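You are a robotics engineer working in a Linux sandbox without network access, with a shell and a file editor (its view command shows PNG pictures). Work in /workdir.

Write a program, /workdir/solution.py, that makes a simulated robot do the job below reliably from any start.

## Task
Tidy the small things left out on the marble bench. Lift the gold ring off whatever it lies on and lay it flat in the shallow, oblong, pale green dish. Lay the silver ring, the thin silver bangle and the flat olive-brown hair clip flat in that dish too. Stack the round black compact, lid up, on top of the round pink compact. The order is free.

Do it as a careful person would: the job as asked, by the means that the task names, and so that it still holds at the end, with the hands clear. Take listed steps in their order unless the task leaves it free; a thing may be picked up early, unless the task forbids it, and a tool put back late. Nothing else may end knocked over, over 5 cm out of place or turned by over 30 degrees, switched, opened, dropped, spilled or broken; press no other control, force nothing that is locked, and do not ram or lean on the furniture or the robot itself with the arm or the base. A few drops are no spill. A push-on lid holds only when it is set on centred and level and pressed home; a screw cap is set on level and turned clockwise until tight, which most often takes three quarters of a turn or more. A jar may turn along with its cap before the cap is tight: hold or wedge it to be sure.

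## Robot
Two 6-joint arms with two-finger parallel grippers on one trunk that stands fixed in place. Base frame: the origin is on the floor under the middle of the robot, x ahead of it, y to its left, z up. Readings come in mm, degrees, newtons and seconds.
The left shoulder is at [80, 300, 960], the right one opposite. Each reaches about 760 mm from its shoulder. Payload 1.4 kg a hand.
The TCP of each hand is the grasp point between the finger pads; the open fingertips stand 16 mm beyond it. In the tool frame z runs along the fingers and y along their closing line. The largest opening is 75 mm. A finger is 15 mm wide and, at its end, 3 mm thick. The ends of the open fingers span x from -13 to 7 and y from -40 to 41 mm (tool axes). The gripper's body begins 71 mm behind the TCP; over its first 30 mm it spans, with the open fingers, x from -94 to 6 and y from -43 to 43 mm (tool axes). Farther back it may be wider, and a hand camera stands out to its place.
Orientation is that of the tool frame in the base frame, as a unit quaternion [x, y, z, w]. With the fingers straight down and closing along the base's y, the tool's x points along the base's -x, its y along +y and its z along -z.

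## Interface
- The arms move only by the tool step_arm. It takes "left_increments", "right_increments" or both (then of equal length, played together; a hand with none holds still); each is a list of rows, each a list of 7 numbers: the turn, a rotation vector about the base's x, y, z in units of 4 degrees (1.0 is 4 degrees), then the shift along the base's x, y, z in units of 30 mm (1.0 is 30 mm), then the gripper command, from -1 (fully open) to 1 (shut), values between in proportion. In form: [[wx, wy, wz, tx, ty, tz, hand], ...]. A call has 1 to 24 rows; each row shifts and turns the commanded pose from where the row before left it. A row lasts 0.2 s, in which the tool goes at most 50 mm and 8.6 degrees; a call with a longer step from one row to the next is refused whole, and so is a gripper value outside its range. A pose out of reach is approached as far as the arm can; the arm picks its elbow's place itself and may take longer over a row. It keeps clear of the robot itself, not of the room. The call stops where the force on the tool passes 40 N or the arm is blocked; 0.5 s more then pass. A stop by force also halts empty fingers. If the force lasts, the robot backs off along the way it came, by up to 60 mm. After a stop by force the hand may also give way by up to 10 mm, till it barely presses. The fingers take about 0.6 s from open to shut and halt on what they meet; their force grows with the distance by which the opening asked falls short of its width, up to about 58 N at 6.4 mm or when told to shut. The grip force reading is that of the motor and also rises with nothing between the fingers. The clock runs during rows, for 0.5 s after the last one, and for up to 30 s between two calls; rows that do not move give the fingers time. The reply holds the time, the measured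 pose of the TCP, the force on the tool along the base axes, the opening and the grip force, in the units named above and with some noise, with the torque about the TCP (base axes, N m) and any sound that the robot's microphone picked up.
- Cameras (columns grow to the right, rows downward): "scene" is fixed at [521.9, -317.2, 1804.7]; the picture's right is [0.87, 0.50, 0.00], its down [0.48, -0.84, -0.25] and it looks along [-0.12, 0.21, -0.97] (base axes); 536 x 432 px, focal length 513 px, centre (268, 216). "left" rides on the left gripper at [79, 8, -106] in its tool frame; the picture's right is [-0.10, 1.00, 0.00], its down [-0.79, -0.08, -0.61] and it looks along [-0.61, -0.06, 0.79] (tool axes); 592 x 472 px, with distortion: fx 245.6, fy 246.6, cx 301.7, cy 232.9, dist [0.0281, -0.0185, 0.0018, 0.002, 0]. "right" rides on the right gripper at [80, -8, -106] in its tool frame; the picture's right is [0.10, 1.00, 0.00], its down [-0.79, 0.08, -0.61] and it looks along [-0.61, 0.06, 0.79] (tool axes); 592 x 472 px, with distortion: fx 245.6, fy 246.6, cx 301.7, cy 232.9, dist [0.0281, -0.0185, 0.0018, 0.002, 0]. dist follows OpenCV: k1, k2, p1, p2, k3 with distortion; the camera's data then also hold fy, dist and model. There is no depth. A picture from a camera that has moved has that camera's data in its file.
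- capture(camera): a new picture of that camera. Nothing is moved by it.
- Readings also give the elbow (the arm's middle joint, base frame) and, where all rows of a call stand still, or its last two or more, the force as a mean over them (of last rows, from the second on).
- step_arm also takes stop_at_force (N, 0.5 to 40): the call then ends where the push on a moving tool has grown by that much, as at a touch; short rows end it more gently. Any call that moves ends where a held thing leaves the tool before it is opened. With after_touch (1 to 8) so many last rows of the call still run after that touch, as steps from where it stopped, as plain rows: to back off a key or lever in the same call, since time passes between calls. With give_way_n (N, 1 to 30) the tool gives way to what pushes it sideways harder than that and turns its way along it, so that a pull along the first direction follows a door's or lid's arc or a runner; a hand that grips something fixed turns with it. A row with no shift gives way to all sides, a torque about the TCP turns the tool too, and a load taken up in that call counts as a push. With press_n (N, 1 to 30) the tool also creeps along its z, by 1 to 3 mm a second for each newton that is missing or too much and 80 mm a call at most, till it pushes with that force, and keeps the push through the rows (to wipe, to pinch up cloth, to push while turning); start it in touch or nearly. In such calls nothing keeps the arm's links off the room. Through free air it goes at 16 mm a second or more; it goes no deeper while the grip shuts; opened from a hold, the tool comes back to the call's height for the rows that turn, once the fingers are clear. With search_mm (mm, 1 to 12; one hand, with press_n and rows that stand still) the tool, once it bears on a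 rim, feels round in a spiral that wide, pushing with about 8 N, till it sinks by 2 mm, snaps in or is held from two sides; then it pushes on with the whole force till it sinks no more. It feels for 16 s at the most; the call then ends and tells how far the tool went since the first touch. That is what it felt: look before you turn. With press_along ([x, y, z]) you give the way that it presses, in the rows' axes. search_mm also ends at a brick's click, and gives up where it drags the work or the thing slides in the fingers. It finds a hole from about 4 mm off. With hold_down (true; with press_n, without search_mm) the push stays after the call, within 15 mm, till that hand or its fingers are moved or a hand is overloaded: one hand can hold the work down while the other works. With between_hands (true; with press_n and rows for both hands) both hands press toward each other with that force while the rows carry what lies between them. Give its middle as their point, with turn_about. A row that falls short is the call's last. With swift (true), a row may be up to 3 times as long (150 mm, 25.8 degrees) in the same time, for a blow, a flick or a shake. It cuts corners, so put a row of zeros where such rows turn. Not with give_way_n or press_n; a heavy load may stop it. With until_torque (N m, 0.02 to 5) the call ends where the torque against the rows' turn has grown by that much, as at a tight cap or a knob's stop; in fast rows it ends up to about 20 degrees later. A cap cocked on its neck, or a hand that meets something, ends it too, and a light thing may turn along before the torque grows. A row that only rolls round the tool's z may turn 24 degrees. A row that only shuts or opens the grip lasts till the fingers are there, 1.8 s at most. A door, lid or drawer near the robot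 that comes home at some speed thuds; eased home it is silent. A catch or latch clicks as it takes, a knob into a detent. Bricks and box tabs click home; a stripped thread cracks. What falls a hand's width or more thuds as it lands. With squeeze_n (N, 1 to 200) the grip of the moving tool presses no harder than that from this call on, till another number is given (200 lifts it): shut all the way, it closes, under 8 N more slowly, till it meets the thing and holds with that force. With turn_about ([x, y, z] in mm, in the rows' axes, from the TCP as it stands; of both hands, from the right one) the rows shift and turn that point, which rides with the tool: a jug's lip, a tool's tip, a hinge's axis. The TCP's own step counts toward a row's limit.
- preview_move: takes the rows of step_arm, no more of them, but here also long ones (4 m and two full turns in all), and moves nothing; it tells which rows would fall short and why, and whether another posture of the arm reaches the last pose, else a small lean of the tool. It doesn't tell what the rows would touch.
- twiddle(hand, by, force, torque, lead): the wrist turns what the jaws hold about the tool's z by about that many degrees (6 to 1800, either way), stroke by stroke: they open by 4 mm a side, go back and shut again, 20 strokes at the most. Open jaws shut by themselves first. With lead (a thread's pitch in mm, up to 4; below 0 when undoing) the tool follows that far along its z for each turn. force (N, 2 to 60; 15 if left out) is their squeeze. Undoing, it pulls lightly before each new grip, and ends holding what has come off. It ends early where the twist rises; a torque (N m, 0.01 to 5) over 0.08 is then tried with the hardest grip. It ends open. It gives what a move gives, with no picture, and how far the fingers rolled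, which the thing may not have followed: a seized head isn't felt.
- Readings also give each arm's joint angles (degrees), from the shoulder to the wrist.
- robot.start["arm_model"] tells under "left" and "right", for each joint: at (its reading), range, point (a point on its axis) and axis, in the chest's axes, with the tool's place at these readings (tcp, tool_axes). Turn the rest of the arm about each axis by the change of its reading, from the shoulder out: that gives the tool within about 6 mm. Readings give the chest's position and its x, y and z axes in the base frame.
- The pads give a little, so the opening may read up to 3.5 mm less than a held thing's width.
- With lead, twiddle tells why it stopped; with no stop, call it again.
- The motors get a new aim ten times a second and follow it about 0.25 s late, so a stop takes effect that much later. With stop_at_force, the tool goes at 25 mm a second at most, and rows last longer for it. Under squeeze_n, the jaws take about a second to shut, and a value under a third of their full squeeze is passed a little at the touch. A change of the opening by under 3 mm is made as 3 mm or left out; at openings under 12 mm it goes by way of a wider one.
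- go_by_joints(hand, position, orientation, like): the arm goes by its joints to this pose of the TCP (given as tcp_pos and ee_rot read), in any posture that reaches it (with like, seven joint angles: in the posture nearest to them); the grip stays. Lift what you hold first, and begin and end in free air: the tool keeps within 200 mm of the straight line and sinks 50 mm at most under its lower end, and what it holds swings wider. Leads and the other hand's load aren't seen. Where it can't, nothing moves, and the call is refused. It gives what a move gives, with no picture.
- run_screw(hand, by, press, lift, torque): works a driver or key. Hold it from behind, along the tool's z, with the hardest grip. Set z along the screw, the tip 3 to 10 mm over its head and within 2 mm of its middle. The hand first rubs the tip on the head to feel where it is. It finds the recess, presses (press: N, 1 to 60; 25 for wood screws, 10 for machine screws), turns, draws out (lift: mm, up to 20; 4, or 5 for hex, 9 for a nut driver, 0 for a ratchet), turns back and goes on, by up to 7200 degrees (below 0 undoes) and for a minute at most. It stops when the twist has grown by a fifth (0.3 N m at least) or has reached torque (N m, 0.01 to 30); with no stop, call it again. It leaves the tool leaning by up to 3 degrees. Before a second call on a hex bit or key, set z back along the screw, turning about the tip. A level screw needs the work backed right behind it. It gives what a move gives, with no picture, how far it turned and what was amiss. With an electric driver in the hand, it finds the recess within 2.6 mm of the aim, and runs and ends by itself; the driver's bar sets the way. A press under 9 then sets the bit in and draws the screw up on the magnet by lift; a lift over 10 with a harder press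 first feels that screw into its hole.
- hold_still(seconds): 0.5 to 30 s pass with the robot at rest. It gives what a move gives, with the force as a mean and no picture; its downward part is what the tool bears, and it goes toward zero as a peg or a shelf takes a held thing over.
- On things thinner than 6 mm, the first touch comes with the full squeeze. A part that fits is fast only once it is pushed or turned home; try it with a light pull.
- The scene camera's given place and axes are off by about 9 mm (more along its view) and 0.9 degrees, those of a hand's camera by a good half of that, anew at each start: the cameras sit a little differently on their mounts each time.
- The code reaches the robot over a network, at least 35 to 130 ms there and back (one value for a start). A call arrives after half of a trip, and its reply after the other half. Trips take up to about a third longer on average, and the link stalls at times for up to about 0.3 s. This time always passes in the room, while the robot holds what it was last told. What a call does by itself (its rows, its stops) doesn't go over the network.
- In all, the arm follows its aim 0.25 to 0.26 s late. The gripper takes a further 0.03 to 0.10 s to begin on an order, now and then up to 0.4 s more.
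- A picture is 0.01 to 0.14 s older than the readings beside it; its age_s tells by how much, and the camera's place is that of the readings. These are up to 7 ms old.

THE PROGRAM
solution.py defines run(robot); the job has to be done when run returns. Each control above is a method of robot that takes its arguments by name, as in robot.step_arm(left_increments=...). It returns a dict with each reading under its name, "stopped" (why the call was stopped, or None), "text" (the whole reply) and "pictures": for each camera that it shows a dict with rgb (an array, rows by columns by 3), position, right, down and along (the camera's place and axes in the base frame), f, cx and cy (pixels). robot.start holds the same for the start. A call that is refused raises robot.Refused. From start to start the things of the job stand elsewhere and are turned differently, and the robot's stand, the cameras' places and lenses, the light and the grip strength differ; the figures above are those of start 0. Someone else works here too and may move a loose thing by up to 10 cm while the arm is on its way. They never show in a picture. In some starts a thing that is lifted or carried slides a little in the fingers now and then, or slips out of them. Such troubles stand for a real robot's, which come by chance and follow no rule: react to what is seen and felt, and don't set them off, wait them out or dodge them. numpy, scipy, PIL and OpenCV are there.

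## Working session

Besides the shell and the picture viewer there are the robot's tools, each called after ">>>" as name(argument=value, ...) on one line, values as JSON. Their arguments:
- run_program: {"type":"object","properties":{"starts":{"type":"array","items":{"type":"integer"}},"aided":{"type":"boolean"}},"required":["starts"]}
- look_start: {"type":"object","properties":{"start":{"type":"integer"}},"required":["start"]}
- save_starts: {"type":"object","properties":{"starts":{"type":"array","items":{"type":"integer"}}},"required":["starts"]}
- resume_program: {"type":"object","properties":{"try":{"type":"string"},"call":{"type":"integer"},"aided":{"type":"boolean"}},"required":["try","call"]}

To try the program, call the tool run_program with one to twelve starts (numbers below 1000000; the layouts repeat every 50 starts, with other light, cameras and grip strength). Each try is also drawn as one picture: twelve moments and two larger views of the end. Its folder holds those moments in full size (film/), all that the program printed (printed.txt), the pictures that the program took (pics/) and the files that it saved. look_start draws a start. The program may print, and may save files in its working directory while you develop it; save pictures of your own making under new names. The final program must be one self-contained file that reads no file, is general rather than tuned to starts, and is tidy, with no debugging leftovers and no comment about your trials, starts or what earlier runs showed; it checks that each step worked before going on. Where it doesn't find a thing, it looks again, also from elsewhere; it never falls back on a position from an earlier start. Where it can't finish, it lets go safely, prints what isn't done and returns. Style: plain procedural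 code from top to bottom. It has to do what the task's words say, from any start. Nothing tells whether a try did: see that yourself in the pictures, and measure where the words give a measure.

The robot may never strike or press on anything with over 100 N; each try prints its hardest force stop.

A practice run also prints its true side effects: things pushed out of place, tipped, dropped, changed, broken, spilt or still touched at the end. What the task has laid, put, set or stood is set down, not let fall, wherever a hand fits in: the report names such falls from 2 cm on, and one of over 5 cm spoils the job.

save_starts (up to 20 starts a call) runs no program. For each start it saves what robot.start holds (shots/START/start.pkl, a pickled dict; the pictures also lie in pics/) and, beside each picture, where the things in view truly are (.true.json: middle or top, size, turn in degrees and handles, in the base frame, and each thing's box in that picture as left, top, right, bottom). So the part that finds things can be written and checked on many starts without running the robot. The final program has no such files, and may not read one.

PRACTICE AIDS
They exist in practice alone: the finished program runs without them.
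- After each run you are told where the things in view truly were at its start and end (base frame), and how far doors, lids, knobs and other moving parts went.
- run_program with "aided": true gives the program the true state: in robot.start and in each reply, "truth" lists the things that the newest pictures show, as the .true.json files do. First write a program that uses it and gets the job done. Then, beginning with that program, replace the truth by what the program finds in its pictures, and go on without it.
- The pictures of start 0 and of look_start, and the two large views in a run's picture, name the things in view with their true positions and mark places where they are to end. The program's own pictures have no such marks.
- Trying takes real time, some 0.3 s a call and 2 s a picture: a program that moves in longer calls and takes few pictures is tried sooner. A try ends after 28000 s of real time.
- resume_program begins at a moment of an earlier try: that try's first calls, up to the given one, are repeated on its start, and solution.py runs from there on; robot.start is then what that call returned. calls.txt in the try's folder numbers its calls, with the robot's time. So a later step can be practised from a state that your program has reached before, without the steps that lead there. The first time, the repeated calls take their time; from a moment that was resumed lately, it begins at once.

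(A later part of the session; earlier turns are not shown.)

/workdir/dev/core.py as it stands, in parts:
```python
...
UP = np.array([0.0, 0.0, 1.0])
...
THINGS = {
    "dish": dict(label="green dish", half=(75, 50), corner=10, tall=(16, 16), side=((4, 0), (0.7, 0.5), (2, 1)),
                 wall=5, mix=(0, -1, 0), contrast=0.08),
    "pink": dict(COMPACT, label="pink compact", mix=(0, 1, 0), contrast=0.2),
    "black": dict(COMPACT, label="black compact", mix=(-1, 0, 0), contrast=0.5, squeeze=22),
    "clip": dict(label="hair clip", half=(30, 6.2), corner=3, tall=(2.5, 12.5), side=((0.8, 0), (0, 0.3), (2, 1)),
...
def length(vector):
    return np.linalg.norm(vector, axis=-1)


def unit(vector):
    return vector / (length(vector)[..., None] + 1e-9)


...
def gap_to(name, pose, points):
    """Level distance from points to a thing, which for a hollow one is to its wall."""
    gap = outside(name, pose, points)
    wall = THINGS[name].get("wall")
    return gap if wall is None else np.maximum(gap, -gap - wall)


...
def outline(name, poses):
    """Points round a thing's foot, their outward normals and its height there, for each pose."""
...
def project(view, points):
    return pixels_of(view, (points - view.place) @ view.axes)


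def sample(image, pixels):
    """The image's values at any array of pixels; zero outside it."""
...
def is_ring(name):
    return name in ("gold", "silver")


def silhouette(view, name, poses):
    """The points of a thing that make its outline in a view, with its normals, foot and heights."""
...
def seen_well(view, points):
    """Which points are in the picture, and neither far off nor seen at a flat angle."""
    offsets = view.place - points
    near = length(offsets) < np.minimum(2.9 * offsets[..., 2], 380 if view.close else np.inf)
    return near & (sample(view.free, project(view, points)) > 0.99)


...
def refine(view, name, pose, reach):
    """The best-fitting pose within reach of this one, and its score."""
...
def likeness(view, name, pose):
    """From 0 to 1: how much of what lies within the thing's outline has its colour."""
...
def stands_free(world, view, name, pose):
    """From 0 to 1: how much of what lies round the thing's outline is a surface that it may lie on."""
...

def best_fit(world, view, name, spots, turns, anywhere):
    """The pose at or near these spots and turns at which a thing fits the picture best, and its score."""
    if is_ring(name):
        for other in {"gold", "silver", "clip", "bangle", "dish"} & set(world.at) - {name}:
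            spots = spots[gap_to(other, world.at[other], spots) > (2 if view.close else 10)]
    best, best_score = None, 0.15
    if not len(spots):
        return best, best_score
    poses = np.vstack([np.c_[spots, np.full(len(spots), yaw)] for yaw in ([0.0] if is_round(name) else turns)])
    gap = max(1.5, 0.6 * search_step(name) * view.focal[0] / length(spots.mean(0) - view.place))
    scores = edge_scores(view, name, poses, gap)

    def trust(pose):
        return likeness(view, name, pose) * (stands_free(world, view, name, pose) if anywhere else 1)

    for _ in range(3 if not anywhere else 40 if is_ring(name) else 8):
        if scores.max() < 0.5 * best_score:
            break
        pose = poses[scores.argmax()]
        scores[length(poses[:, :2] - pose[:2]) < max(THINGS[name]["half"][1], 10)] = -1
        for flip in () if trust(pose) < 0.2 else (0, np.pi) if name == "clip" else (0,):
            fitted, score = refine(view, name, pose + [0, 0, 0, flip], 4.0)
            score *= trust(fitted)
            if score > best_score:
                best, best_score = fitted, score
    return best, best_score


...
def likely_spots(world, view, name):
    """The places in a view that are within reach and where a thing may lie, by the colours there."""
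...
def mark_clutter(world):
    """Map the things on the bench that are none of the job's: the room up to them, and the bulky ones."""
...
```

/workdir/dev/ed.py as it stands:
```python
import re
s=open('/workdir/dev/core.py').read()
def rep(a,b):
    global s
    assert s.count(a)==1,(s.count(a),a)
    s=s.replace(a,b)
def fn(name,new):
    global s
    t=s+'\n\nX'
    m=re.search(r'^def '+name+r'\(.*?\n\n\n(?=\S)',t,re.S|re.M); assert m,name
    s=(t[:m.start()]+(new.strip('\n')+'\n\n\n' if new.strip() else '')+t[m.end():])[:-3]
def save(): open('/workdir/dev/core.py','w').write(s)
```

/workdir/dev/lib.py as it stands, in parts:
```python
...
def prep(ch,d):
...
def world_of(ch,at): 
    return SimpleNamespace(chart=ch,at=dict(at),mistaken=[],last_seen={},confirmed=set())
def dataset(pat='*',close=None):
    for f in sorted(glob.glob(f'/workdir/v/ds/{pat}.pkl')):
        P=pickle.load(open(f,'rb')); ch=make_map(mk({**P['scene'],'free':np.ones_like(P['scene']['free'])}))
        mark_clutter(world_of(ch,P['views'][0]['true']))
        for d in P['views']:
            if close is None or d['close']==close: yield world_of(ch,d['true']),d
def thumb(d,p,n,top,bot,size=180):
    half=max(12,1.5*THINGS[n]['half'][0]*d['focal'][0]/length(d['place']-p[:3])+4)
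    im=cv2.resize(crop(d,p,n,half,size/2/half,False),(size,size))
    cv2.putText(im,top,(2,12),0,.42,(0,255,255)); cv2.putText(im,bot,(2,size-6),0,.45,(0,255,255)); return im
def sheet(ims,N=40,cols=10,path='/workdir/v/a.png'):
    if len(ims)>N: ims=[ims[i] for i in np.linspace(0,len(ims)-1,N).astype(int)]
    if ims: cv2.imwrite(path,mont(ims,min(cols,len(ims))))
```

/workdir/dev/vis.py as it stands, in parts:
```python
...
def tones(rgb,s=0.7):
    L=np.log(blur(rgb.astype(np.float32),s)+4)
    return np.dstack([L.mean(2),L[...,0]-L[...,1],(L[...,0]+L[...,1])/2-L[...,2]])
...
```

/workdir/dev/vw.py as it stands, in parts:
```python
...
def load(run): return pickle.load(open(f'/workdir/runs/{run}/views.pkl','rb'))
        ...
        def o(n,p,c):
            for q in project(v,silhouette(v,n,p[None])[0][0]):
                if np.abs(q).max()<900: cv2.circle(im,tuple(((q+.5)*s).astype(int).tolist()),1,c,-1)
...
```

```bash
cd /workdir; cat dev/lib.py; echo ------; cat dev/e5.py; echo ------; cat dev/e2.py; echo -----; cat dev/e4.py; echo -----; cat dev/tail.py; echo ----; cat dev/ds.py; cat dev/sum.sh
```

```text
import sys,json,glob; sys.path.insert(0,'/workdir/dev')
from vw import *
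import core
def mk(d):
    v=view_of(dict(rgb=d['rgb'],right=d['axes'][:,0],down=d['axes'][:,1],along=d['axes'][:,2],position=d['place'],f=d['focal'][0],fy=d['focal'][1],cx=d['centre'][0]+.5,cy=d['centre'][1]+.5,dist=d['lens']))
    v.close=d['close']; v.free=d['free'].astype(np.float32); return v
def prep(ch,d):
    view=mk(d)
    if not view.close:
        balance(view, ch.points[ch.bare > 0][::9]); return view
    points,_,bare=map_window(ch,view,3); balance(view,points[bare>0])
    view.light = blur(view.tones[..., 0], 0.7)
    marble = colours(np.dstack([view.light, blur(view.tones[..., 1:], 1.5)]))["marble"].astype(np.uint8)
    view.bare = cv2.erode(cv2.morphologyEx(marble, cv2.MORPH_CLOSE, disc(1)), disc(4)) * view.free
    return view
def jsons(run): return [json.load(open(f)) for f in sorted(glob.glob(f'/workdir/runs/{run}/pics/*.json')) if 'true' not in f and '/000_' not in f]
def crop(d,pose,name,half,s=4,line=False):
    v=SimpleNamespace(**d); c=project(v,np.array(pose[:3])+[0,0,3]); M=np.array([[s,0,half*s-c[0]*s],[0,s,half*s-c[1]*s]],float)
    im=cv2.warpAffine(d['rgb'][:,:,::-1].copy(),M,(int(2*half*s),int(2*half*s)),flags=cv2.INTER_CUBIC)
    if line:
        for q in project(v,silhouette(v,name,np.array(pose)[None])[0][0]): cv2.circle(im,tuple((M@[*q,1]).round().astype(int).tolist()),1,(0,0,255),-1)
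    return im
def world_of(ch,at): 
    return SimpleNamespace(chart=ch,at=dict(at),mistaken=[],last_seen={},confirmed=set())
def dataset(pat='*',close=None):
    for f in sorted(glob.glob(f'/workdir/v/ds/{pat}.pkl')):
        P=pickle.load(open(f,'rb')); ch=make_map(mk({**P['scene'],'free':np.ones_like(P['scene']['free'])}))
        mark_clutter(world_of(ch,P['views'][0]['true']))
        for d in P['views']:
            if close is None or d['close']==close: yield world_of(ch,d['true']),d
def thumb(d,p,n,top,bot,size=180):
    half=max(12,1.5*THINGS[n]['half'][0]*d['focal'][0]/length(d['place']-p[:3])+4)
    im=cv2.resize(crop(d,p,n,half,size/2/half,False),(size,size))
    cv2.putText(im,top,(2,12),0,.42,(0,255,255)); cv2.putText(im,bot,(2,size-6),0,.45,(0,255,255)); return im
def sheet(ims,N=40,cols=10,path='/workdir/v/a.png'):
    if len(ims)>N: ims=[ims[i] for i in np.linspace(0,len(ims)-1,N).astype(int)]
    if ims: cv2.imwrite(path,mont(ims,min(cols,len(ims))))
------
# whole-view search in labelled hand views: e5.py names stride out [pattern]
from lib import *
cv2.setNumThreads(1)
names=sys.argv[1].split(','); R={n:[] for n in names}; bad=[]; tu=np.radians(np.arange(0,180,9))
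for k,(w,d) in enumerate(dataset(sys.argv[4] if len(sys.argv)>4 else '*',True)):
    if k%int(sys.argv[2]) or d['tips'][2]<910: continue
    v0=prep(w.chart,d); w.confirmed=set(THINGS)
    for n in names:
        if n not in w.at: continue
        v=without(v0,'black',w.at['black']) if n in('pink','dish') and 'black' in w.at else v0
        t=w.at[n]; sp=likely_spots(w,v,n); near=length(sp[:,:2]-t[:2])<max(15,THINGS[n]['half'][0])
        well=n in d['shown'] and d['tilt'][n]<6 and seen_well(v0,outline(n,t[None])[0]).mean()>.8
        (p,s),(q,f)=best_fit(w,v,n,sp[near],tu,True),best_fit(w,v,n,sp[~near],tu,True)
        e=np.nan if p is None else length(p[:2]-t[:2]); R[n].append((s if well else np.nan,f,e if well else np.nan)); tag=f"{d['run'][1:3]}_{d['run'][9:]}:{d['no']} {n}"
        if well and (s<.4 or e>5): bad.append(thumb(d,t,n,tag+' T',f"s{s:.2f} e{e:.0f} l{likeness(v,n,t):.1f} f{stands_free(w,v,n,t):.1f}"))
        if f>.45 and q is not None: bad.append(thumb(d,q,n,tag+' F',f"FALSE {f:.2f}"))
for n,r in R.items():
    r=np.array(r); print(n,len(r),np.isfinite(r[:,0]).sum(),'true 0/10/25/50',np.round(np.nanpercentile(r[:,0],[0,10,25,50]),2),'false 50/90/max',np.round(np.percentile(r[:,1],[50,90,100]),2),'err',np.round(np.nanpercentile(r[:,2],[50,90,100]),1))
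print(len(bad)); sheet(bad,30,10,sys.argv[3])
------
# near-search check on labelled hand views
from lib import *
names=sys.argv[1].split(','); pat=sys.argv[2] if len(sys.argv)>2 else '*'
rng=np.random.default_rng(0); R={n:[] for n in names}; bad=[]
for w,d in dataset(pat,True):
    v=None
    for n in names:
        if n not in d['shown'] or d['tilt'][n]>6: continue
        p=d['true'][n]
        if p[2] not in (850,854,868): continue
        v=v or prep(w.chart,d)
        if seen_well(v,outline(n,p[None])[0]).mean()<0.6: continue
        r=find(w,v,n,p+[*rng.uniform(-4,4,2),0,0],12)
        vv=without(v,'black',w.at['black']) if n in('pink','dish') and 'black' in w.at else v
        q,s=refine(vv,n,p,3.); lk=likeness(w,vv,n,q)
        if n=='clip':
            q2,s2=refine(vv,n,p+[0,0,0,np.pi],3.)
            if s2>s: q,s,lk=q2,s2,likeness(w,vv,n,q2)
        err=np.nan if r is None else length(r[:2]-p[:2]); R[n].append((s,lk,err,p[2]))
        if not err<3.5:
            im=crop(d,q if r is None else r,n,max(24,int(1.5*THINGS[n]['half'][0]*246/length(v.place-p[:3]))),1,False); im=cv2.resize(im,(180,180),interpolation=cv2.INTER_CUBIC)
            cv2.putText(im,f"{d['run'][1:3]}_{d['run'][9:]}:{d['no']} {n} e{err:.0f}",(2,12),0,.42,(0,255,255)); cv2.putText(im,f"s{s:.2f} l{lk:.2f}",(2,174),0,.45,(0,255,255)); bad.append(im)
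for n,r in R.items():
    r=np.array(r); print(n,len(r),'miss',np.isnan(r[:,2]).sum(),'off',(r[:,2]>3.5).sum(),'err50/90',np.round(np.nanpercentile(r[:,2],[50,90]),1),'score 2/10/50',np.round(np.percentile(r[:,0],[2,10,50]),2),'like 2/10/50',np.round(np.percentile(r[:,1],[2,10,50]),2))
if bad:
    if len(bad)>50: bad=[bad[i] for i in np.linspace(0,len(bad)-1,50).astype(int)]
    cv2.imwrite('v/a.png',mont(bad,min(10,len(bad))))
-----
# first survey on the saved scene pictures:  e4.py names
from lib import *
S=pickle.load(open('v/scenes.pkl','rb')); P=[]
for d in S:
    v=mk(d); ch=make_map(v); guess=d['true']['dish'][0]-187
    if abs(np.polyval(ch.edge,0)-guess)>12 or abs(ch.edge[0])>.04: ch.edge=np.array([0,guess])
    P.append((d,v,ch))
def test(names):
  bad=[]; R={n:[] for n in names}
  for d,v,ch in P:
    for n in names:
        ks=list(THINGS); w=world_of(SimpleNamespace(**{**vars(ch),'occupied':ch.occupied.copy()}),{k:d['true'][k] for k in ks[:ks.index(n)]}); mark_clutter(w)
        sp=likely_spots(w,v,n); t=d['true'][n]; near=length(sp[:,:2]-t[:2])<max(15,THINGS[n]['half'][0]); tu=np.radians(np.arange(0,180,9))
        (p,s),(q,f)=best_fit(w,v,n,sp[near],tu,True),best_fit(w,v,n,sp[~near],tu,True)
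        e=np.nan if p is None else length(p[:2]-t[:2]); R[n].append((s,f,e))
        if s<.45 or e>5: bad.append(thumb(d,t,n,f"{d['n']} {n} T",f"s{s:.2f} e{e:.0f} l{likeness(v,n,t):.1f} f{stands_free(w,v,n,t):.1f}"))
        if f>min(s-.1,.5) and q is not None: bad.append(thumb(d,q,n,f"{d['n']} {n} FALSE",f"f{f:.2f} vs {s:.2f}"))
  for n,r in R.items():
    r=np.array(r); print(n,'true min/10/50',np.round(np.percentile(r[:,0],[0,10,50]),2),'false 50/90/max',np.round(np.percentile(r[:,1],[50,90,100]),2),'err',np.round(np.nanpercentile(r[:,2],[50,90,100]),1),'lost',(r[:,1]>r[:,0]).sum())
  return bad
if __name__=='__main__': sheet(test(sys.argv[1].split(',')),30)
-----


# ================= dev tracing =================
import pickle as _pk, time as _tm, traceback as _tb
_out=None; _views=[]; _W=[None]; _calls=[]; _truth=[None]; _n=[0]
def _f(x):
    if isinstance(x,np.ndarray): return '['+' '.join('%.1f'%v for v in x.ravel()[:3])+(' %.0fd'%np.degrees(x[3]) if x.shape==(4,) else '')+']'
    if isinstance(x,(float,np.floating)): return '%.2f'%x
    if isinstance(x,tuple): return '('+','.join(_f(v) for v in x)+')'
    return str(x)
def _log(*a):
    print('%5.1f c%d'%(_W[0].read.get('t',0) if _W[0] else 0,_n[0]),*[_f(x) for x in a],file=_out,flush=True)
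def _wrap(name,after):
    fn=globals()[name]
    def g(*a,**k):
        if a and hasattr(a[0],'robot'): _W[0]=a[0]
        t=_tm.process_time(); r=fn(*a,**k); after(r,_tm.process_time()-t,*a,**k); return r
    globals()[name]=g
_fit=[0]
def _a_fine(r,t,*a): _fit[0]=r[0]
def _keep(v,tag):
    d={k:x for k,x in vars(v).items() if k in('place','axes','focal','centre','lens','close')}
    d.update(tag=tag,call=_n[0],rgb=_last[0],free=v.free.astype(np.uint8),at=dict(_W[0].at),truth=_truth[0],finds=[]); v.dev=d; v.no=len(_views); _views.append(d)
def _a_look(v,t,w,arm):
    _keep(v,arm.name); tips,ax=as_true(arm,*read_pose(w.read,arm.name)); v.dev.update(tips=tips,tool=ax,width=w.read[arm.name+'_gripper_width'])
    _log('look',v.no,arm.name[0],'fit',_fit[0],'n',len(arm.sightings),'tips',tips,'roll %.1f'%np.degrees(ax[2,1]),'scale %.3f'%arm.errors[-1],'cpu',t)
def _a_find(r,t,w,v,name,near=None,reach=12):
    if not hasattr(v,'dev'): _keep(v,'scene')
    if name in('pink','dish') and 'black' in w.at: v=without(v,'black',w.at['black'])
    v.dev['finds'].append((name,near,r))
    sc=(float(edge_scores(v,name,r[None],1.8)[0]),float(likeness(v,name,r)),float(stands_free(w,v,name,r))) if r is not None else ''
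    _log('  find',name,'v%d'%v.no,r,sc,'ALL' if near is None else ('d '+_f((r-near)[:2]) if r is not None else 'near '+_f(near)))
def _a_plan(m,t,w,name):
    _log('PLAN',name,*((m.arm.name,'cost',m.cost,'lean %.0f'%np.degrees(m.lean),'w',m.width,'in',m.inset,'pick %.0f'%np.degrees(m.pick_heading),'place',m.place,'h %.0f'%np.degrees(m.place_heading),'RELAY' if m.relay_to else '','cpu',t) if m else ('NONE',)))
def _a_steer(r,t,w,arm,tips,axes,*a):
    r=tips-hand_now(w,arm)[0]
    _log('    go z %.1f'%(tips[2]-BENCH),'elb %.0f'%w.read[arm.name+'_joint angles'][3],'miss fwd %.1f side %.1f up %.1f'%(-dot(r,np.cross(UP,axes[:,1])),dot(r,axes[:,1]),r[2]),'F',w.read[arm.name+'_force'])
class _Robot:
    def __init__(s,r): s.r=r; s.start=r.start; s.Refused=r.Refused
    def __getattr__(s,n):
        def f(**k):
            r=getattr(s.r,n)(**k); _n[0]+=1
            if n=='capture': _last[0]=r['pictures'][k['camera']]['rgb']
            if r.get('truth'): _truth[0]=[t for t in r['truth'] if t['name'] in('gold ring','silver ring','bangle','hair clip','powder compact','jewellery dish')]
            _calls.append((n,k,{a:b for a,b in r.items() if a not in('pictures','truth')},_truth[0]))
            if r.get('stopped') or 'out of reach' in r['text']: _log('!!',r.get('stopped'),[l[:150] for l in r['text'].split('\n') if 'reach' in l])
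            for l in r['text'].split('\n'):
                if 'sound' in l or 'heard' in l: _log('!!',l)
            return r
        return f
_last=[None]
_wrap('fine_match',_a_fine); _wrap('look',_a_look); _wrap('find',_a_find); _wrap('plan',_a_plan); _wrap('go',_a_steer)
_wrap('measure_fingertips',lambda r,t,arm,*a:_log('tips',arm.name,None if r is None else r+arm.camera_place))
_wrap('touch_down',lambda r,t,w,arm,tips,axes:_log('  touch',r,'miss fwd %.1f side %.1f'%(-dot(tips-hand_now(w,arm)[0],np.cross(UP,axes[:,1])),dot(tips-hand_now(w,arm)[0],axes[:,1])),w.read[arm.name+'_force']))
_wrap('set_opening',lambda r,t,w,arm,o,**k:_log('  opening',float(o),'->',w.read[arm.name+'_gripper_width'],w.read[arm.name+'_gripper_force']))
_wrap('pick_up',lambda r,t,w,m:_log('PICK',m.name,r,w.read[m.arm.name+'_gripper_width'],'z',hand_now(w,m.arm)[0][2]-BENCH))
_wrap('deliver',lambda r,t,w,m:_log('PUT',m.name,r))
_wrap('approach',lambda r,t,w,m:r or _log('APPROACH failed',m.name))
_wrap('seek',lambda r,t,w,n:_log('SEEK',n,w.at.get(n)))
_wrap('inspect',lambda r,t,w:_log('INSPECT done:',[n for n in JOBS if is_done(w,n)],'missing',missing(w)))
_wrap('survey',lambda r,t,w:_log('SURVEY done:',[n for n in JOBS if is_done(w,n)],'missing',[n for n in THINGS if n not in w.at],'cpu',t))
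def _tr(name):
    T=_truth[0]
    if not T: return ''
    key=dict(gold='gold ring',silver='silver ring',clip='hair clip',bangle='bangle',black='powder compact')[name]
    return ' '.join('T%s y%.0f tilt%s'%([int(v) for v in t['centre']],t['yaw'],t.get('tilt')) for t in T if t['name']==key and 'centre' in t)
_wrap('pick_up',lambda r,t,w,m:_log('     ',_tr(m.name)))
_wrap('carry',lambda r,t,w,m,*a:_log('  carry',r,'w',w.read[m.arm.name+'_gripper_width'],_tr(m.name)))
_wrap('deliver',lambda r,t,w,m:_log('     ',_tr(m.name)))
_run=run
def run(robot):
    global _out
    _out=open('trace.txt','w'); _views.clear(); _calls.clear(); _n[0]=0; _W[0]=None
    try: _run(_Robot(robot))
    except Exception: _out.write(_tb.format_exc()); print(_tb.format_exc()[-600:])
    w=_W[0]
    _pk.dump(dict(views=_views,calls=_calls,start={k:v for k,v in robot.start.items() if k!='pictures'},at=w and w.at,edge=w and w.chart and w.chart.edge,
                  arms=w and {h:{k:v for k,v in vars(a).items()} for h,a in w.arms.items()}),open('views.pkl','wb'))
    _out.close()
----
# labelled views: python3 dev/ds.py RUN... -> v/ds/RUN.pkl  (list of dicts with 'true' poses in the map frame)
from lib import *; from tr import truth
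import os; os.makedirs('/workdir/v/ds',exist_ok=True)
KEY=dict(dish='jewellery dish',clip='hair clip',bangle='bangle',gold='gold ring',silver='silver ring')
HALF=dict(dish=8,clip=4.4,bangle=4.4,gold=3,silver=3.4,pink=5.4,black=5.4)
def build(run):
    D=load(run); n=int(run.split('start')[1]); T0=truth(n%50); V=D['views']
    d0=V[0]; at={a:r for a,_,r in d0['finds'] if r is not None}
    K={**KEY,'pink':'pink','black':'black'}
    ks=[k for k in at if k in('dish','pink','black','clip','bangle')]
    A=np.array([at[k][:2] for k in ks]);B=np.array([T0[K[k]]['centre'][:2] for k in ks],float)
    m,inl=cv2.estimateAffinePartial2D(B,A,ransacReprojThreshold=4); rot=np.arctan2(m[1,0],m[0,0])
    pink=np.array(T0['pink']['centre'],float); out=[]; last={}
    for i,d in enumerate(V):
        if d['truth'] is None: continue
        now={}
        cs=[t for t in d['truth'] if t['name']=='powder compact']
        if len(cs)==2: cs.sort(key=lambda t:length(np.array(t['centre'])-pink)); now['pink'],now['black']=cs; pink=np.array(cs[0]['centre'],float)
        elif cs: now['pink' if length(np.array(cs[0]['centre'])-pink)<12 else 'black']=cs[0]
        for k,name in KEY.items():
            for t in d['truth']:
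                if t['name']==name and 'centre' in t: now[k]=t
        true={}
        for k,t in now.items():
            z=t['centre'][2]-HALF[k]
            for s in (850,854,868):
                if abs(z-s)<1.3: z=s
            true[k]=np.array([*(m@[*t['centre'][:2],1]),z,np.radians(t['yaw'])+rot])
        last={**last,**true}
        out.append({**{k:d[k] for k in('rgb','place','axes','focal','centre','lens','close','free','tag','call')},'true':dict(last),'shown':set(true),'tilt':{k:t.get('tilt',0) for k,t in now.items()},'run':run,'no':i,'tips':d.get('tips'),'width':d.get('width')})
    return d0,out
if __name__=='__main__':
    for run in sys.argv[1:]:
        d0,out=build(run); keep=[]
        for d in out:   # drop repeats
            if not any(length(d['place']-e['place'])<12 and d['tag']==e['tag'] and all(k in e['true'] and length(d['true'][k][:3]-e['true'][k][:3])<8 for k in d['true']) for e in keep): keep.append(d)
        pickle.dump(dict(scene={k:d0[k] for k in('rgb','place','axes','focal','centre','lens','close','free')},views=keep),open(f'/workdir/v/ds/{run}.pkl','wb')); print(run,len(out),len(keep))
#!/bin/bash
# short trace: dev/sum.sh RUN
grep -E 'PLAN|PICK|PUT|SEEK|INSPECT|APPROACH|!!|SURVEY|None|tips (left|right)|Trace|Error' runs/$1/trace.txt | sed -E 's/^ *[0-9.]+ //; s/cpu [0-9.]+//; s/ +/ /g; s/\.[0-9]+//g' | cut -c1-110
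```

```bash
cd /workdir; cp dev/core.py bak/core3.py; python3 - <<'E'
import re
s=open('dev/lib.py').read()
s=s.replace("mark_clutter(world_of(ch,P['views'][0]['true']))","first={}\n        for d in P['views']: first={**d['true'],**first}\n        mark_clutter(world_of(ch,first))")
open('dev/lib.py','w').write(s)
s=open('dev/e2.py').read()
s=s.replace("likeness(w,vv,n,","likeness(vv,n,")
open('dev/e2.py','w').write(s)
E
(time python3 dev/e5.py silver,gold 3 v/a.png) 2>&1 | tail -8 & (time python3 dev/e5.py dish,pink,black,clip,bangle 4 v/b.png) 2>&1 | tail -10; wait
```

```text
silver 53 25 true 0/10/25/50 [0.56 0.68 0.73 0.75] false 50/90/max [0.65 0.75 0.83] err [ 0.7  1.9 20. ]
gold 53 39 true 0/10/25/50 [0.68 0.93 0.99 1.  ] false 50/90/max [0.5  0.79 1.  ] err [0.8 1.5 2.5]
84

real	0m34.030s
user	0m35.433s
sys	0m0.595s
dish 34 14 true 0/10/25/50 [0.89 0.91 0.94 0.95] false 50/90/max [0.25 0.38 0.53] err [1.1 2.4 2.8]
pink 35 20 true 0/10/25/50 [0.15 0.15 0.79 0.94] false 50/90/max [0.15 0.15 0.4 ] err [ 0.7  5.1 33.1]
black 35 12 true 0/10/25/50 [0.44 0.49 0.86 0.92] false 50/90/max [0.15 0.15 0.44] err [ 0.8 21.9 36.8]
clip 35 17 true 0/10/25/50 [0.72 0.93 0.94 0.96] false 50/90/max [0.39 0.78 0.89] err [ 1.6  3.5 28.8]
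bangle 35 18 true 0/10/25/50 [0.47 0.59 0.64 0.71] false 50/90/max [0.26 0.34 0.41] err [1.3 2.2 2.4]
22

real	0m42.902s
user	0m41.482s
sys	0m0.461s
```

View /workdir/v/a.png

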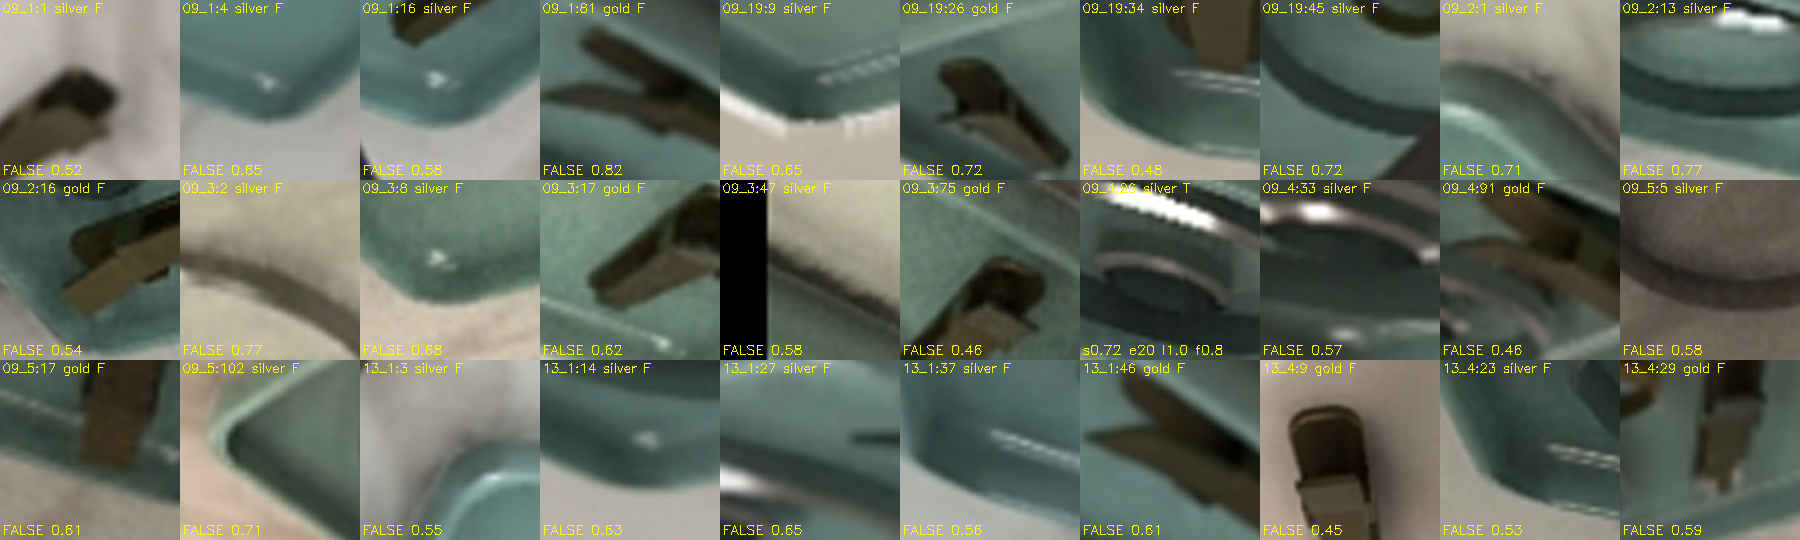

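View /workdir/v/b.png

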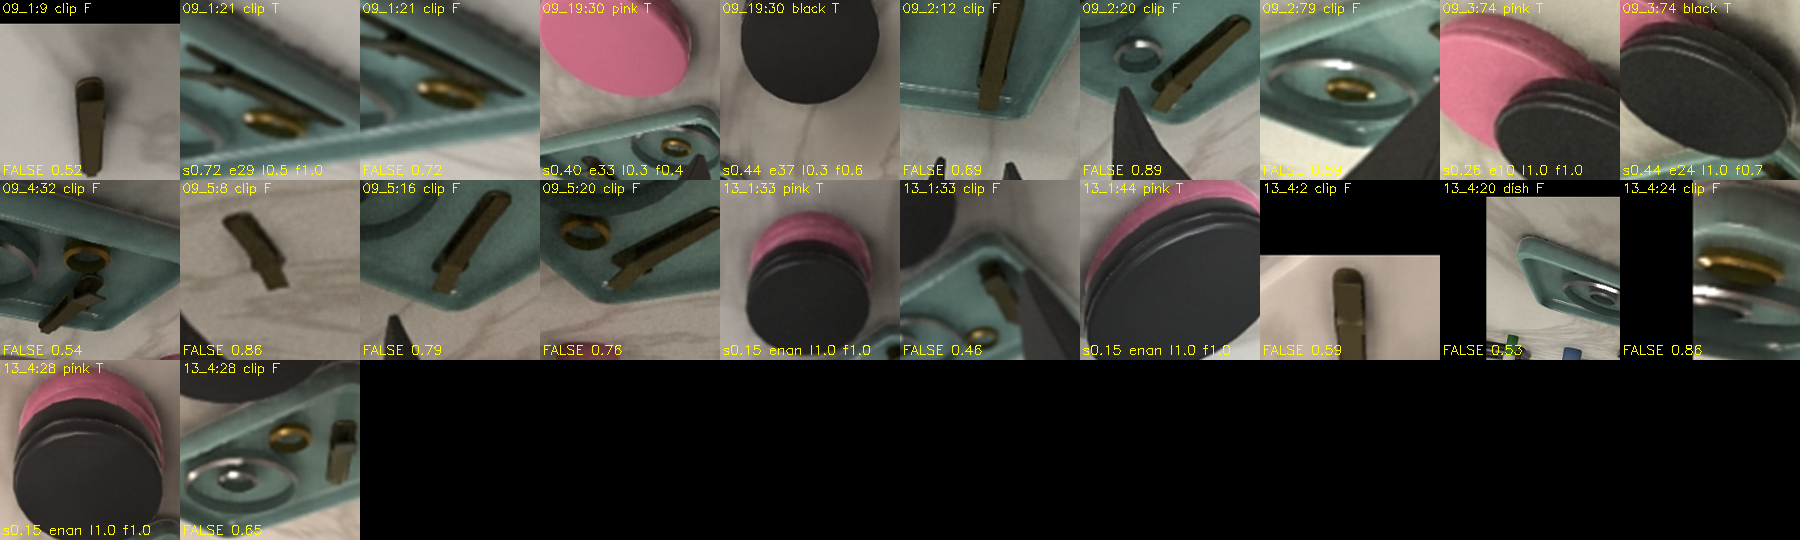

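```bash
cd /workdir; cat > dev/e6.py <<'E'
# collect ring candidates (true / false) from hand views -> v/rings.pkl
from lib import *
cv2.setNumThreads(1)
n=sys.argv[1]; out=[]
for k,(w,d) in enumerate(dataset('*',True)):
    if d['tips'][2]<905 or n not in w.at: continue
    v=prep(w.chart,d); w.confirmed=set(THINGS); t=w.at[n]
    sp=likely_spots(w,v,n); near=length(sp[:,:2]-t[:2])<15
    well=n in d['shown'] and d['tilt'][n]<6 and t[2] in(850,854,868) and seen_well(v,outline(n,t[None])[0]).mean()>.8
    def cut(p):
        c=project(v,p[:3]); o=np.maximum(c-70,0).astype(int); s=np.s_[o[1]:o[1]+140,o[0]:o[0]+140]
        return SimpleNamespace(tones=v.tones[s].copy(),free=v.free[s].copy(),rgb=d['rgb'][s].copy(),place=v.place,axes=v.axes,focal=v.focal,centre=v.centre-o,lens=v.lens,close=True)
    tag=f"{d['run'][1:3]}_{d['run'][9:]}:{d['no']}"
    if well:
        p,s=refine(v,n,t,3.); out.append((1,cut(p),p,s,tag))
    if k%2==0:
      sp=sp[~near]
      for _ in range(3):
        q,f=best_fit(w,v,n,sp,[0],True)
        if q is None or f<.4: break
        out.append((0,cut(q),q,f,tag)); sp=sp[length(sp[:,:2]-q[:2])>15]
pickle.dump(out,open(f'v/rings_{n}.pkl','wb')); print(n,sum(o[0] for o in out),len(out))
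E
python3 dev/e6.py silver & python3 dev/e6.py gold; wait
```

```text
gold 93 187
silver 75 276
```

```bash
cd /workdir; cat > dev/e7.py <<'E'
from lib import *
def feats(view,name,pose):
    thing=THINGS[name]; image=view.tones@np.float32(thing['mix'])
    rim,normals,foot,tall=silhouette(view,name,pose[None]); px=project(view,rim)[0]; al=project(view,rim+np.cross(UP,normals))[0]-px
    inw=unit(al[...,::-1]*[1,-1])*1.8; ac=inw[...,::-1]*[1,-1]
    st=lambda a,b,im=image,c=thing['contrast']: np.tanh((sample(im,a)-sample(im,b))/c)
    shown=sample(view.free,px-2*inw)*sample(view.free,px+inw)>.99
    o=st(px+inw,px-inw)[shown]; t=np.abs(st(px+ac,px-ac))[shown]
    L=view.tones[...,0].copy()
    dr=np.abs(sample(L,px+inw)-sample(L,px-inw))[shown]; dt=np.abs(sample(L,px+ac)-sample(L,px-ac))[shown]
    out=sample(view.tones,px-2.2*inw)[shown]; out2=sample(view.tones,px-2.2*inw)[shown]
    mouth=project(view,foot-normals*2.3+UP*tall[:,None])[0]
    return dict(mean=o.mean(),worst=np.sort(o)[:len(o)//4].mean(),worst2=np.sort(o)[:len(o)//2].mean(),w3=np.sort(o)[:3].mean(),tang=-t.mean(),ratio=(dr/(dr+dt+.03)).mean(),ot=np.sort(o-t)[:len(o)//3].mean(),
      even=-np.abs(np.diff(out[:,0])).mean(),shown=shown.mean())
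for n in('silver','gold'):
    R=pickle.load(open(f'v/rings_{n}.pkl','rb')); lab=np.array([r[0] for r in R])>0
    F=[{**feats(r[1],n,r[2]),'score':r[3]} for r in R]
    for k in F[0]:
        x=np.array([f[k] for f in F]); auc=(x[lab][:,None]>x[~lab]).mean()
        print(n,k,'auc %.3f'%auc,'true',np.round(np.percentile(x[lab],[0,3,10,50]),2),'false',np.round(np.percentile(x[~lab],[50,90,97,100]),2))
E
python3 dev/e7.py
```

```text
silver mean auc 0.765 true [0.04 0.23 0.36 0.79] false [0.53 0.68 0.73 0.85]
silver worst auc 0.646 true [-0.89 -0.8  -0.62  0.32] false [0.07 0.27 0.35 0.53]
silver worst2 auc 0.729 true [-0.57 -0.33 -0.14  0.61] false [0.25 0.43 0.5  0.72]
silver w3 auc 0.568 true [-0.94 -0.87 -0.8   0.12] false [-0.02  0.19  0.3   0.53]
silver tang auc 0.754 true [-0.61 -0.51 -0.44 -0.33] false [-0.41 -0.3  -0.27 -0.21]
silver ratio auc 0.944 true [0.28 0.55 0.61 0.74] false [0.54 0.61 0.65 0.73]
silver ot auc 0.663 true [-1.11 -1.03 -0.86 -0.08] false [-0.32 -0.13 -0.08  0.05]
silver even auc 0.787 true [-0.3  -0.21 -0.18 -0.07] false [-0.12 -0.09 -0.07 -0.06]
silver shown auc 0.075 true [1. 1. 1. 1.] false [1. 1. 1. 1.]
silver score auc 0.831 true [0.06 0.32 0.55 0.77] false [0.59 0.68 0.74 0.83]
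gold mean auc 0.921 true [-0.01  0.49  0.91  1.  ] false [0.6 0.8 1.  1. ]
gold worst auc 0.901 true [-0.49 -0.14  0.64  0.99] false [0.01 0.39 0.99 1.  ]
gold worst2 auc 0.922 true [-0.05  0.21  0.82  1.  ] false [0.24 0.62 0.99 1.  ]
gold w3 auc 0.906 true [-0.87 -0.29  0.41  0.99] false [-0.1   0.28  0.98  1.  ]
gold tang auc 0.845 true [-0.69 -0.55 -0.48 -0.38] false [-0.51 -0.39 -0.33 -0.31]
gold ratio auc 0.924 true [0.17 0.5  0.69 0.83] false [0.58 0.66 0.85 0.86]
gold ot auc 0.940 true [-0.87 -0.31 -0.08  0.24] false [-0.31 -0.04  0.1   0.3 ]
gold even auc 0.835 true [-0.3  -0.24 -0.18 -0.05] false [-0.16 -0.1  -0.05 -0.03]
gold shown auc 0.074 true [0.85 0.99 1.   1.  ] false [1. 1. 1. 1.]
gold score auc 0.923 true [-0.01  0.49  0.91  1.  ] false [0.58 0.78 1.   1.  ]
```

```bash
cd /workdir; cat >> dev/e7.py <<'E'
ims=[]
for n in('silver','gold'):
    R=pickle.load(open(f'v/rings_{n}.pkl','rb')); F=[feats(r[1],n,r[2])['ratio'] for r in R]
    T=sorted([(f,i) for i,f in enumerate(F) if R[i][0]])[:10]; N=sorted([(f,i) for i,f in enumerate(F) if not R[i][0]])[-10:]
    for f,i in T+N:
        r=R[i]; ims.append(thumb(vars(r[1]),r[2],n,r[4]+(' T' if r[0] else ' F'),f"r{f:.2f} s{r[3]:.2f}",150))
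sheet(ims,40)
E
python3 dev/e7.py >/dev/null
```

```text
(no output)
```

View /workdir/v/a.png

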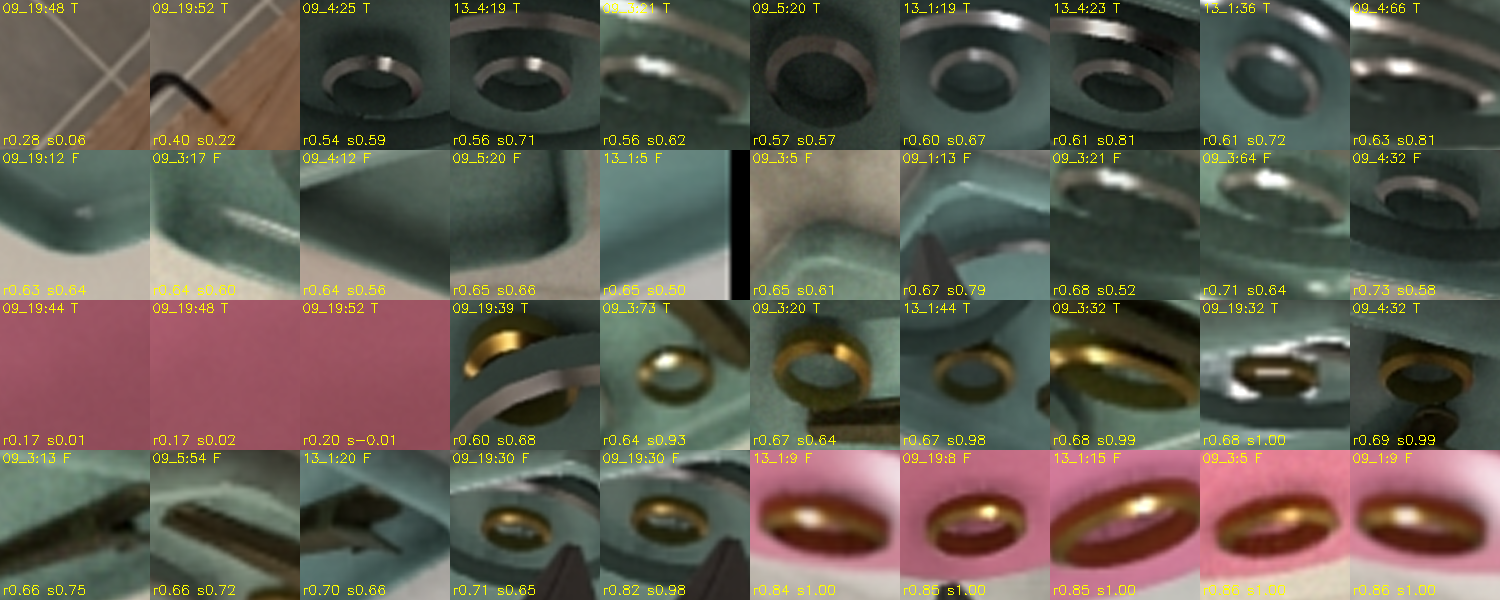

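```bash
cd /workdir; cat > dev/p.py <<'E'
from ed import *
rep('''def best_fit(world''','''def roundness(view, name, pose):
    """From 0 to 1: how far the edges on a thing's outline run along it rather than across it."""
    rim, normals, _, _ = silhouette(view, name, pose[None])
    pixels = project(view, rim)
    along = unit(project(view, rim + np.cross(UP, normals)) - pixels) * 1.8
    over, beside = (np.abs(sample(view.tones, pixels + step) - sample(view.tones, pixels - step))[..., 0]
                    for step in (along[..., ::-1] * [1, -1], along))
    return (over / (over + beside + 0.03)).mean()


def sight_gap(world, view, others, spots):
    """How far the line of sight to each spot keeps from these other things."""
    gap = np.full(len(spots), 99.0)
    for other in set(others) & set(world.at):
        pose = world.at[other]
        taller = pose[2] + max(THINGS[other]["tall"]) - spots[:, 2:]
        for share in (0, 0.5, 1):
            points = spots + (view.place - spots) * share * taller / (view.place[2] - spots[:, 2:])
            gap = np.where(taller[:, 0] > 1, np.minimum(gap, gap_to(other, pose, points)), gap)
    return gap


def best_fit(world''')
rep('''    if is_ring(name):
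        for other in {"gold", "silver", "clip", "bangle", "dish"} & set(world.at) - {name}:
            spots = spots[gap_to(other, world.at[other], spots) > (2 if view.close else 10)]
''','''    others = set(THINGS) - {name}
    if is_ring(name) and not view.close:
        spots = spots[sight_gap(world, view, others, spots) > 9]
    elif is_ring(name) or name == "clip":
        spots = spots[sight_gap(world, view, others - {"dish", "bangle"}, spots) > (3 if anywhere else -3)]
''')
rep('''        return likeness(view, name, pose) * (stands_free(world, view, name, pose) if anywhere else 1)
''','''        share = likeness(view, name, pose) * (stands_free(world, view, name, pose) if anywhere else 1)
        if is_ring(name) and view.close:
            wanted = np.interp(sight_gap(world, view, others, pose[None, :3])[0], (6, 12), (0.66, 0.52))
            share *= np.clip(1 + (roundness(view, name, pose) - wanted + 0.08 * (not anywhere)) / 0.08, 0, 1)
        return share
''')
rep('''        if scores.max() < 0.5 * best_score:
            break
        pose = poses[scores.argmax()]
        scores[length(poses[:, :2] - pose[:2]) < max(THINGS[name]["half"][1], 10)] = -1
        for flip in () if trust(pose) < 0.2 else''','''        if scores.max() < 0.5 * best_score:
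            break
        pose = poses[scores.argmax()]
        scores[length(poses[:, :2] - pose[:2]) < max(THINGS[name]["half"][1], 10)] = -1
        for flip in () if likeness(view, name, pose) < 0.2 else''')
save()
E
cd dev; python3 p.py; cd ..; rm -f v/ds/009_start19.pkl.bak; python3 - <<'E'
import pickle
P=pickle.load(open('v/ds/009_start19.pkl','rb')); print([d['no'] for d in P['views']]); P['views']=[d for d in P['views'] if d['no']<30]; pickle.dump(P,open('v/ds/009_start19.pkl','wb'))
E
(time python3 dev/e5.py silver,gold 2 v/b.png) 2>&1 | tail -7 & (time python3 dev/e2.py dish,pink,black,clip,bangle,gold,silver) 2>&1 | tail -12; wait
```

```text
[0, 1, 2, 3, 4, 5, 6, 7, 8, 9, 10, 11, 12, 13, 14, 15, 16, 17, 18, 19, 26, 27, 28, 29, 30, 31, 32, 34, 35, 36, 37, 38, 39, 40, 41, 42, 43, 44, 45, 46, 48, 50, 52, 54]
dish 110 miss 1 off 4 err50/90 [1.1 2.7] score 2/10/50 [0.62 0.82 0.93] like 2/10/50 [1. 1. 1.]
pink 113 miss 0 off 0 err50/90 [0.6 1.2] score 2/10/50 [0.61 0.73 0.94] like 2/10/50 [1. 1. 1.]
black 73 miss 0 off 1 err50/90 [0.7 1.4] score 2/10/50 [0.64 0.85 0.93] like 2/10/50 [1. 1. 1.]
clip 110 miss 3 off 13 err50/90 [1.3 4.2] score 2/10/50 [0.35 0.77 0.96] like 2/10/50 [0.65 0.92 1.  ]
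bangle 124 miss 4 off 1 err50/90 [1. 2.] score 2/10/50 [0.13 0.39 0.66] like 2/10/50 [1. 1. 1.]
gold 109 miss 2 off 0 err50/90 [0.7 1.5] score 2/10/50 [0.56 0.93 1.  ] like 2/10/50 [1. 1. 1.]
silver 106 miss 5 off 7 err50/90 [0.7 1.8] score 2/10/50 [0.19 0.48 0.77] like 2/10/50 [1. 1. 1.]

real	0m33.528s
user	0m29.171s
sys	0m0.217s
silver 70 38 true 0/10/25/50 [0.59 0.66 0.72 0.79] false 50/90/max [0.37 0.56 0.83] err [ 0.7  1.7 20.1]
gold 70 43 true 0/10/25/50 [0.15 0.7  0.98 1.  ] false 50/90/max [0.15 0.48 0.71] err [0.8 1.5 1.9]
30

real	0m46.207s
user	0m54.219s
sys	0m0.205s
```

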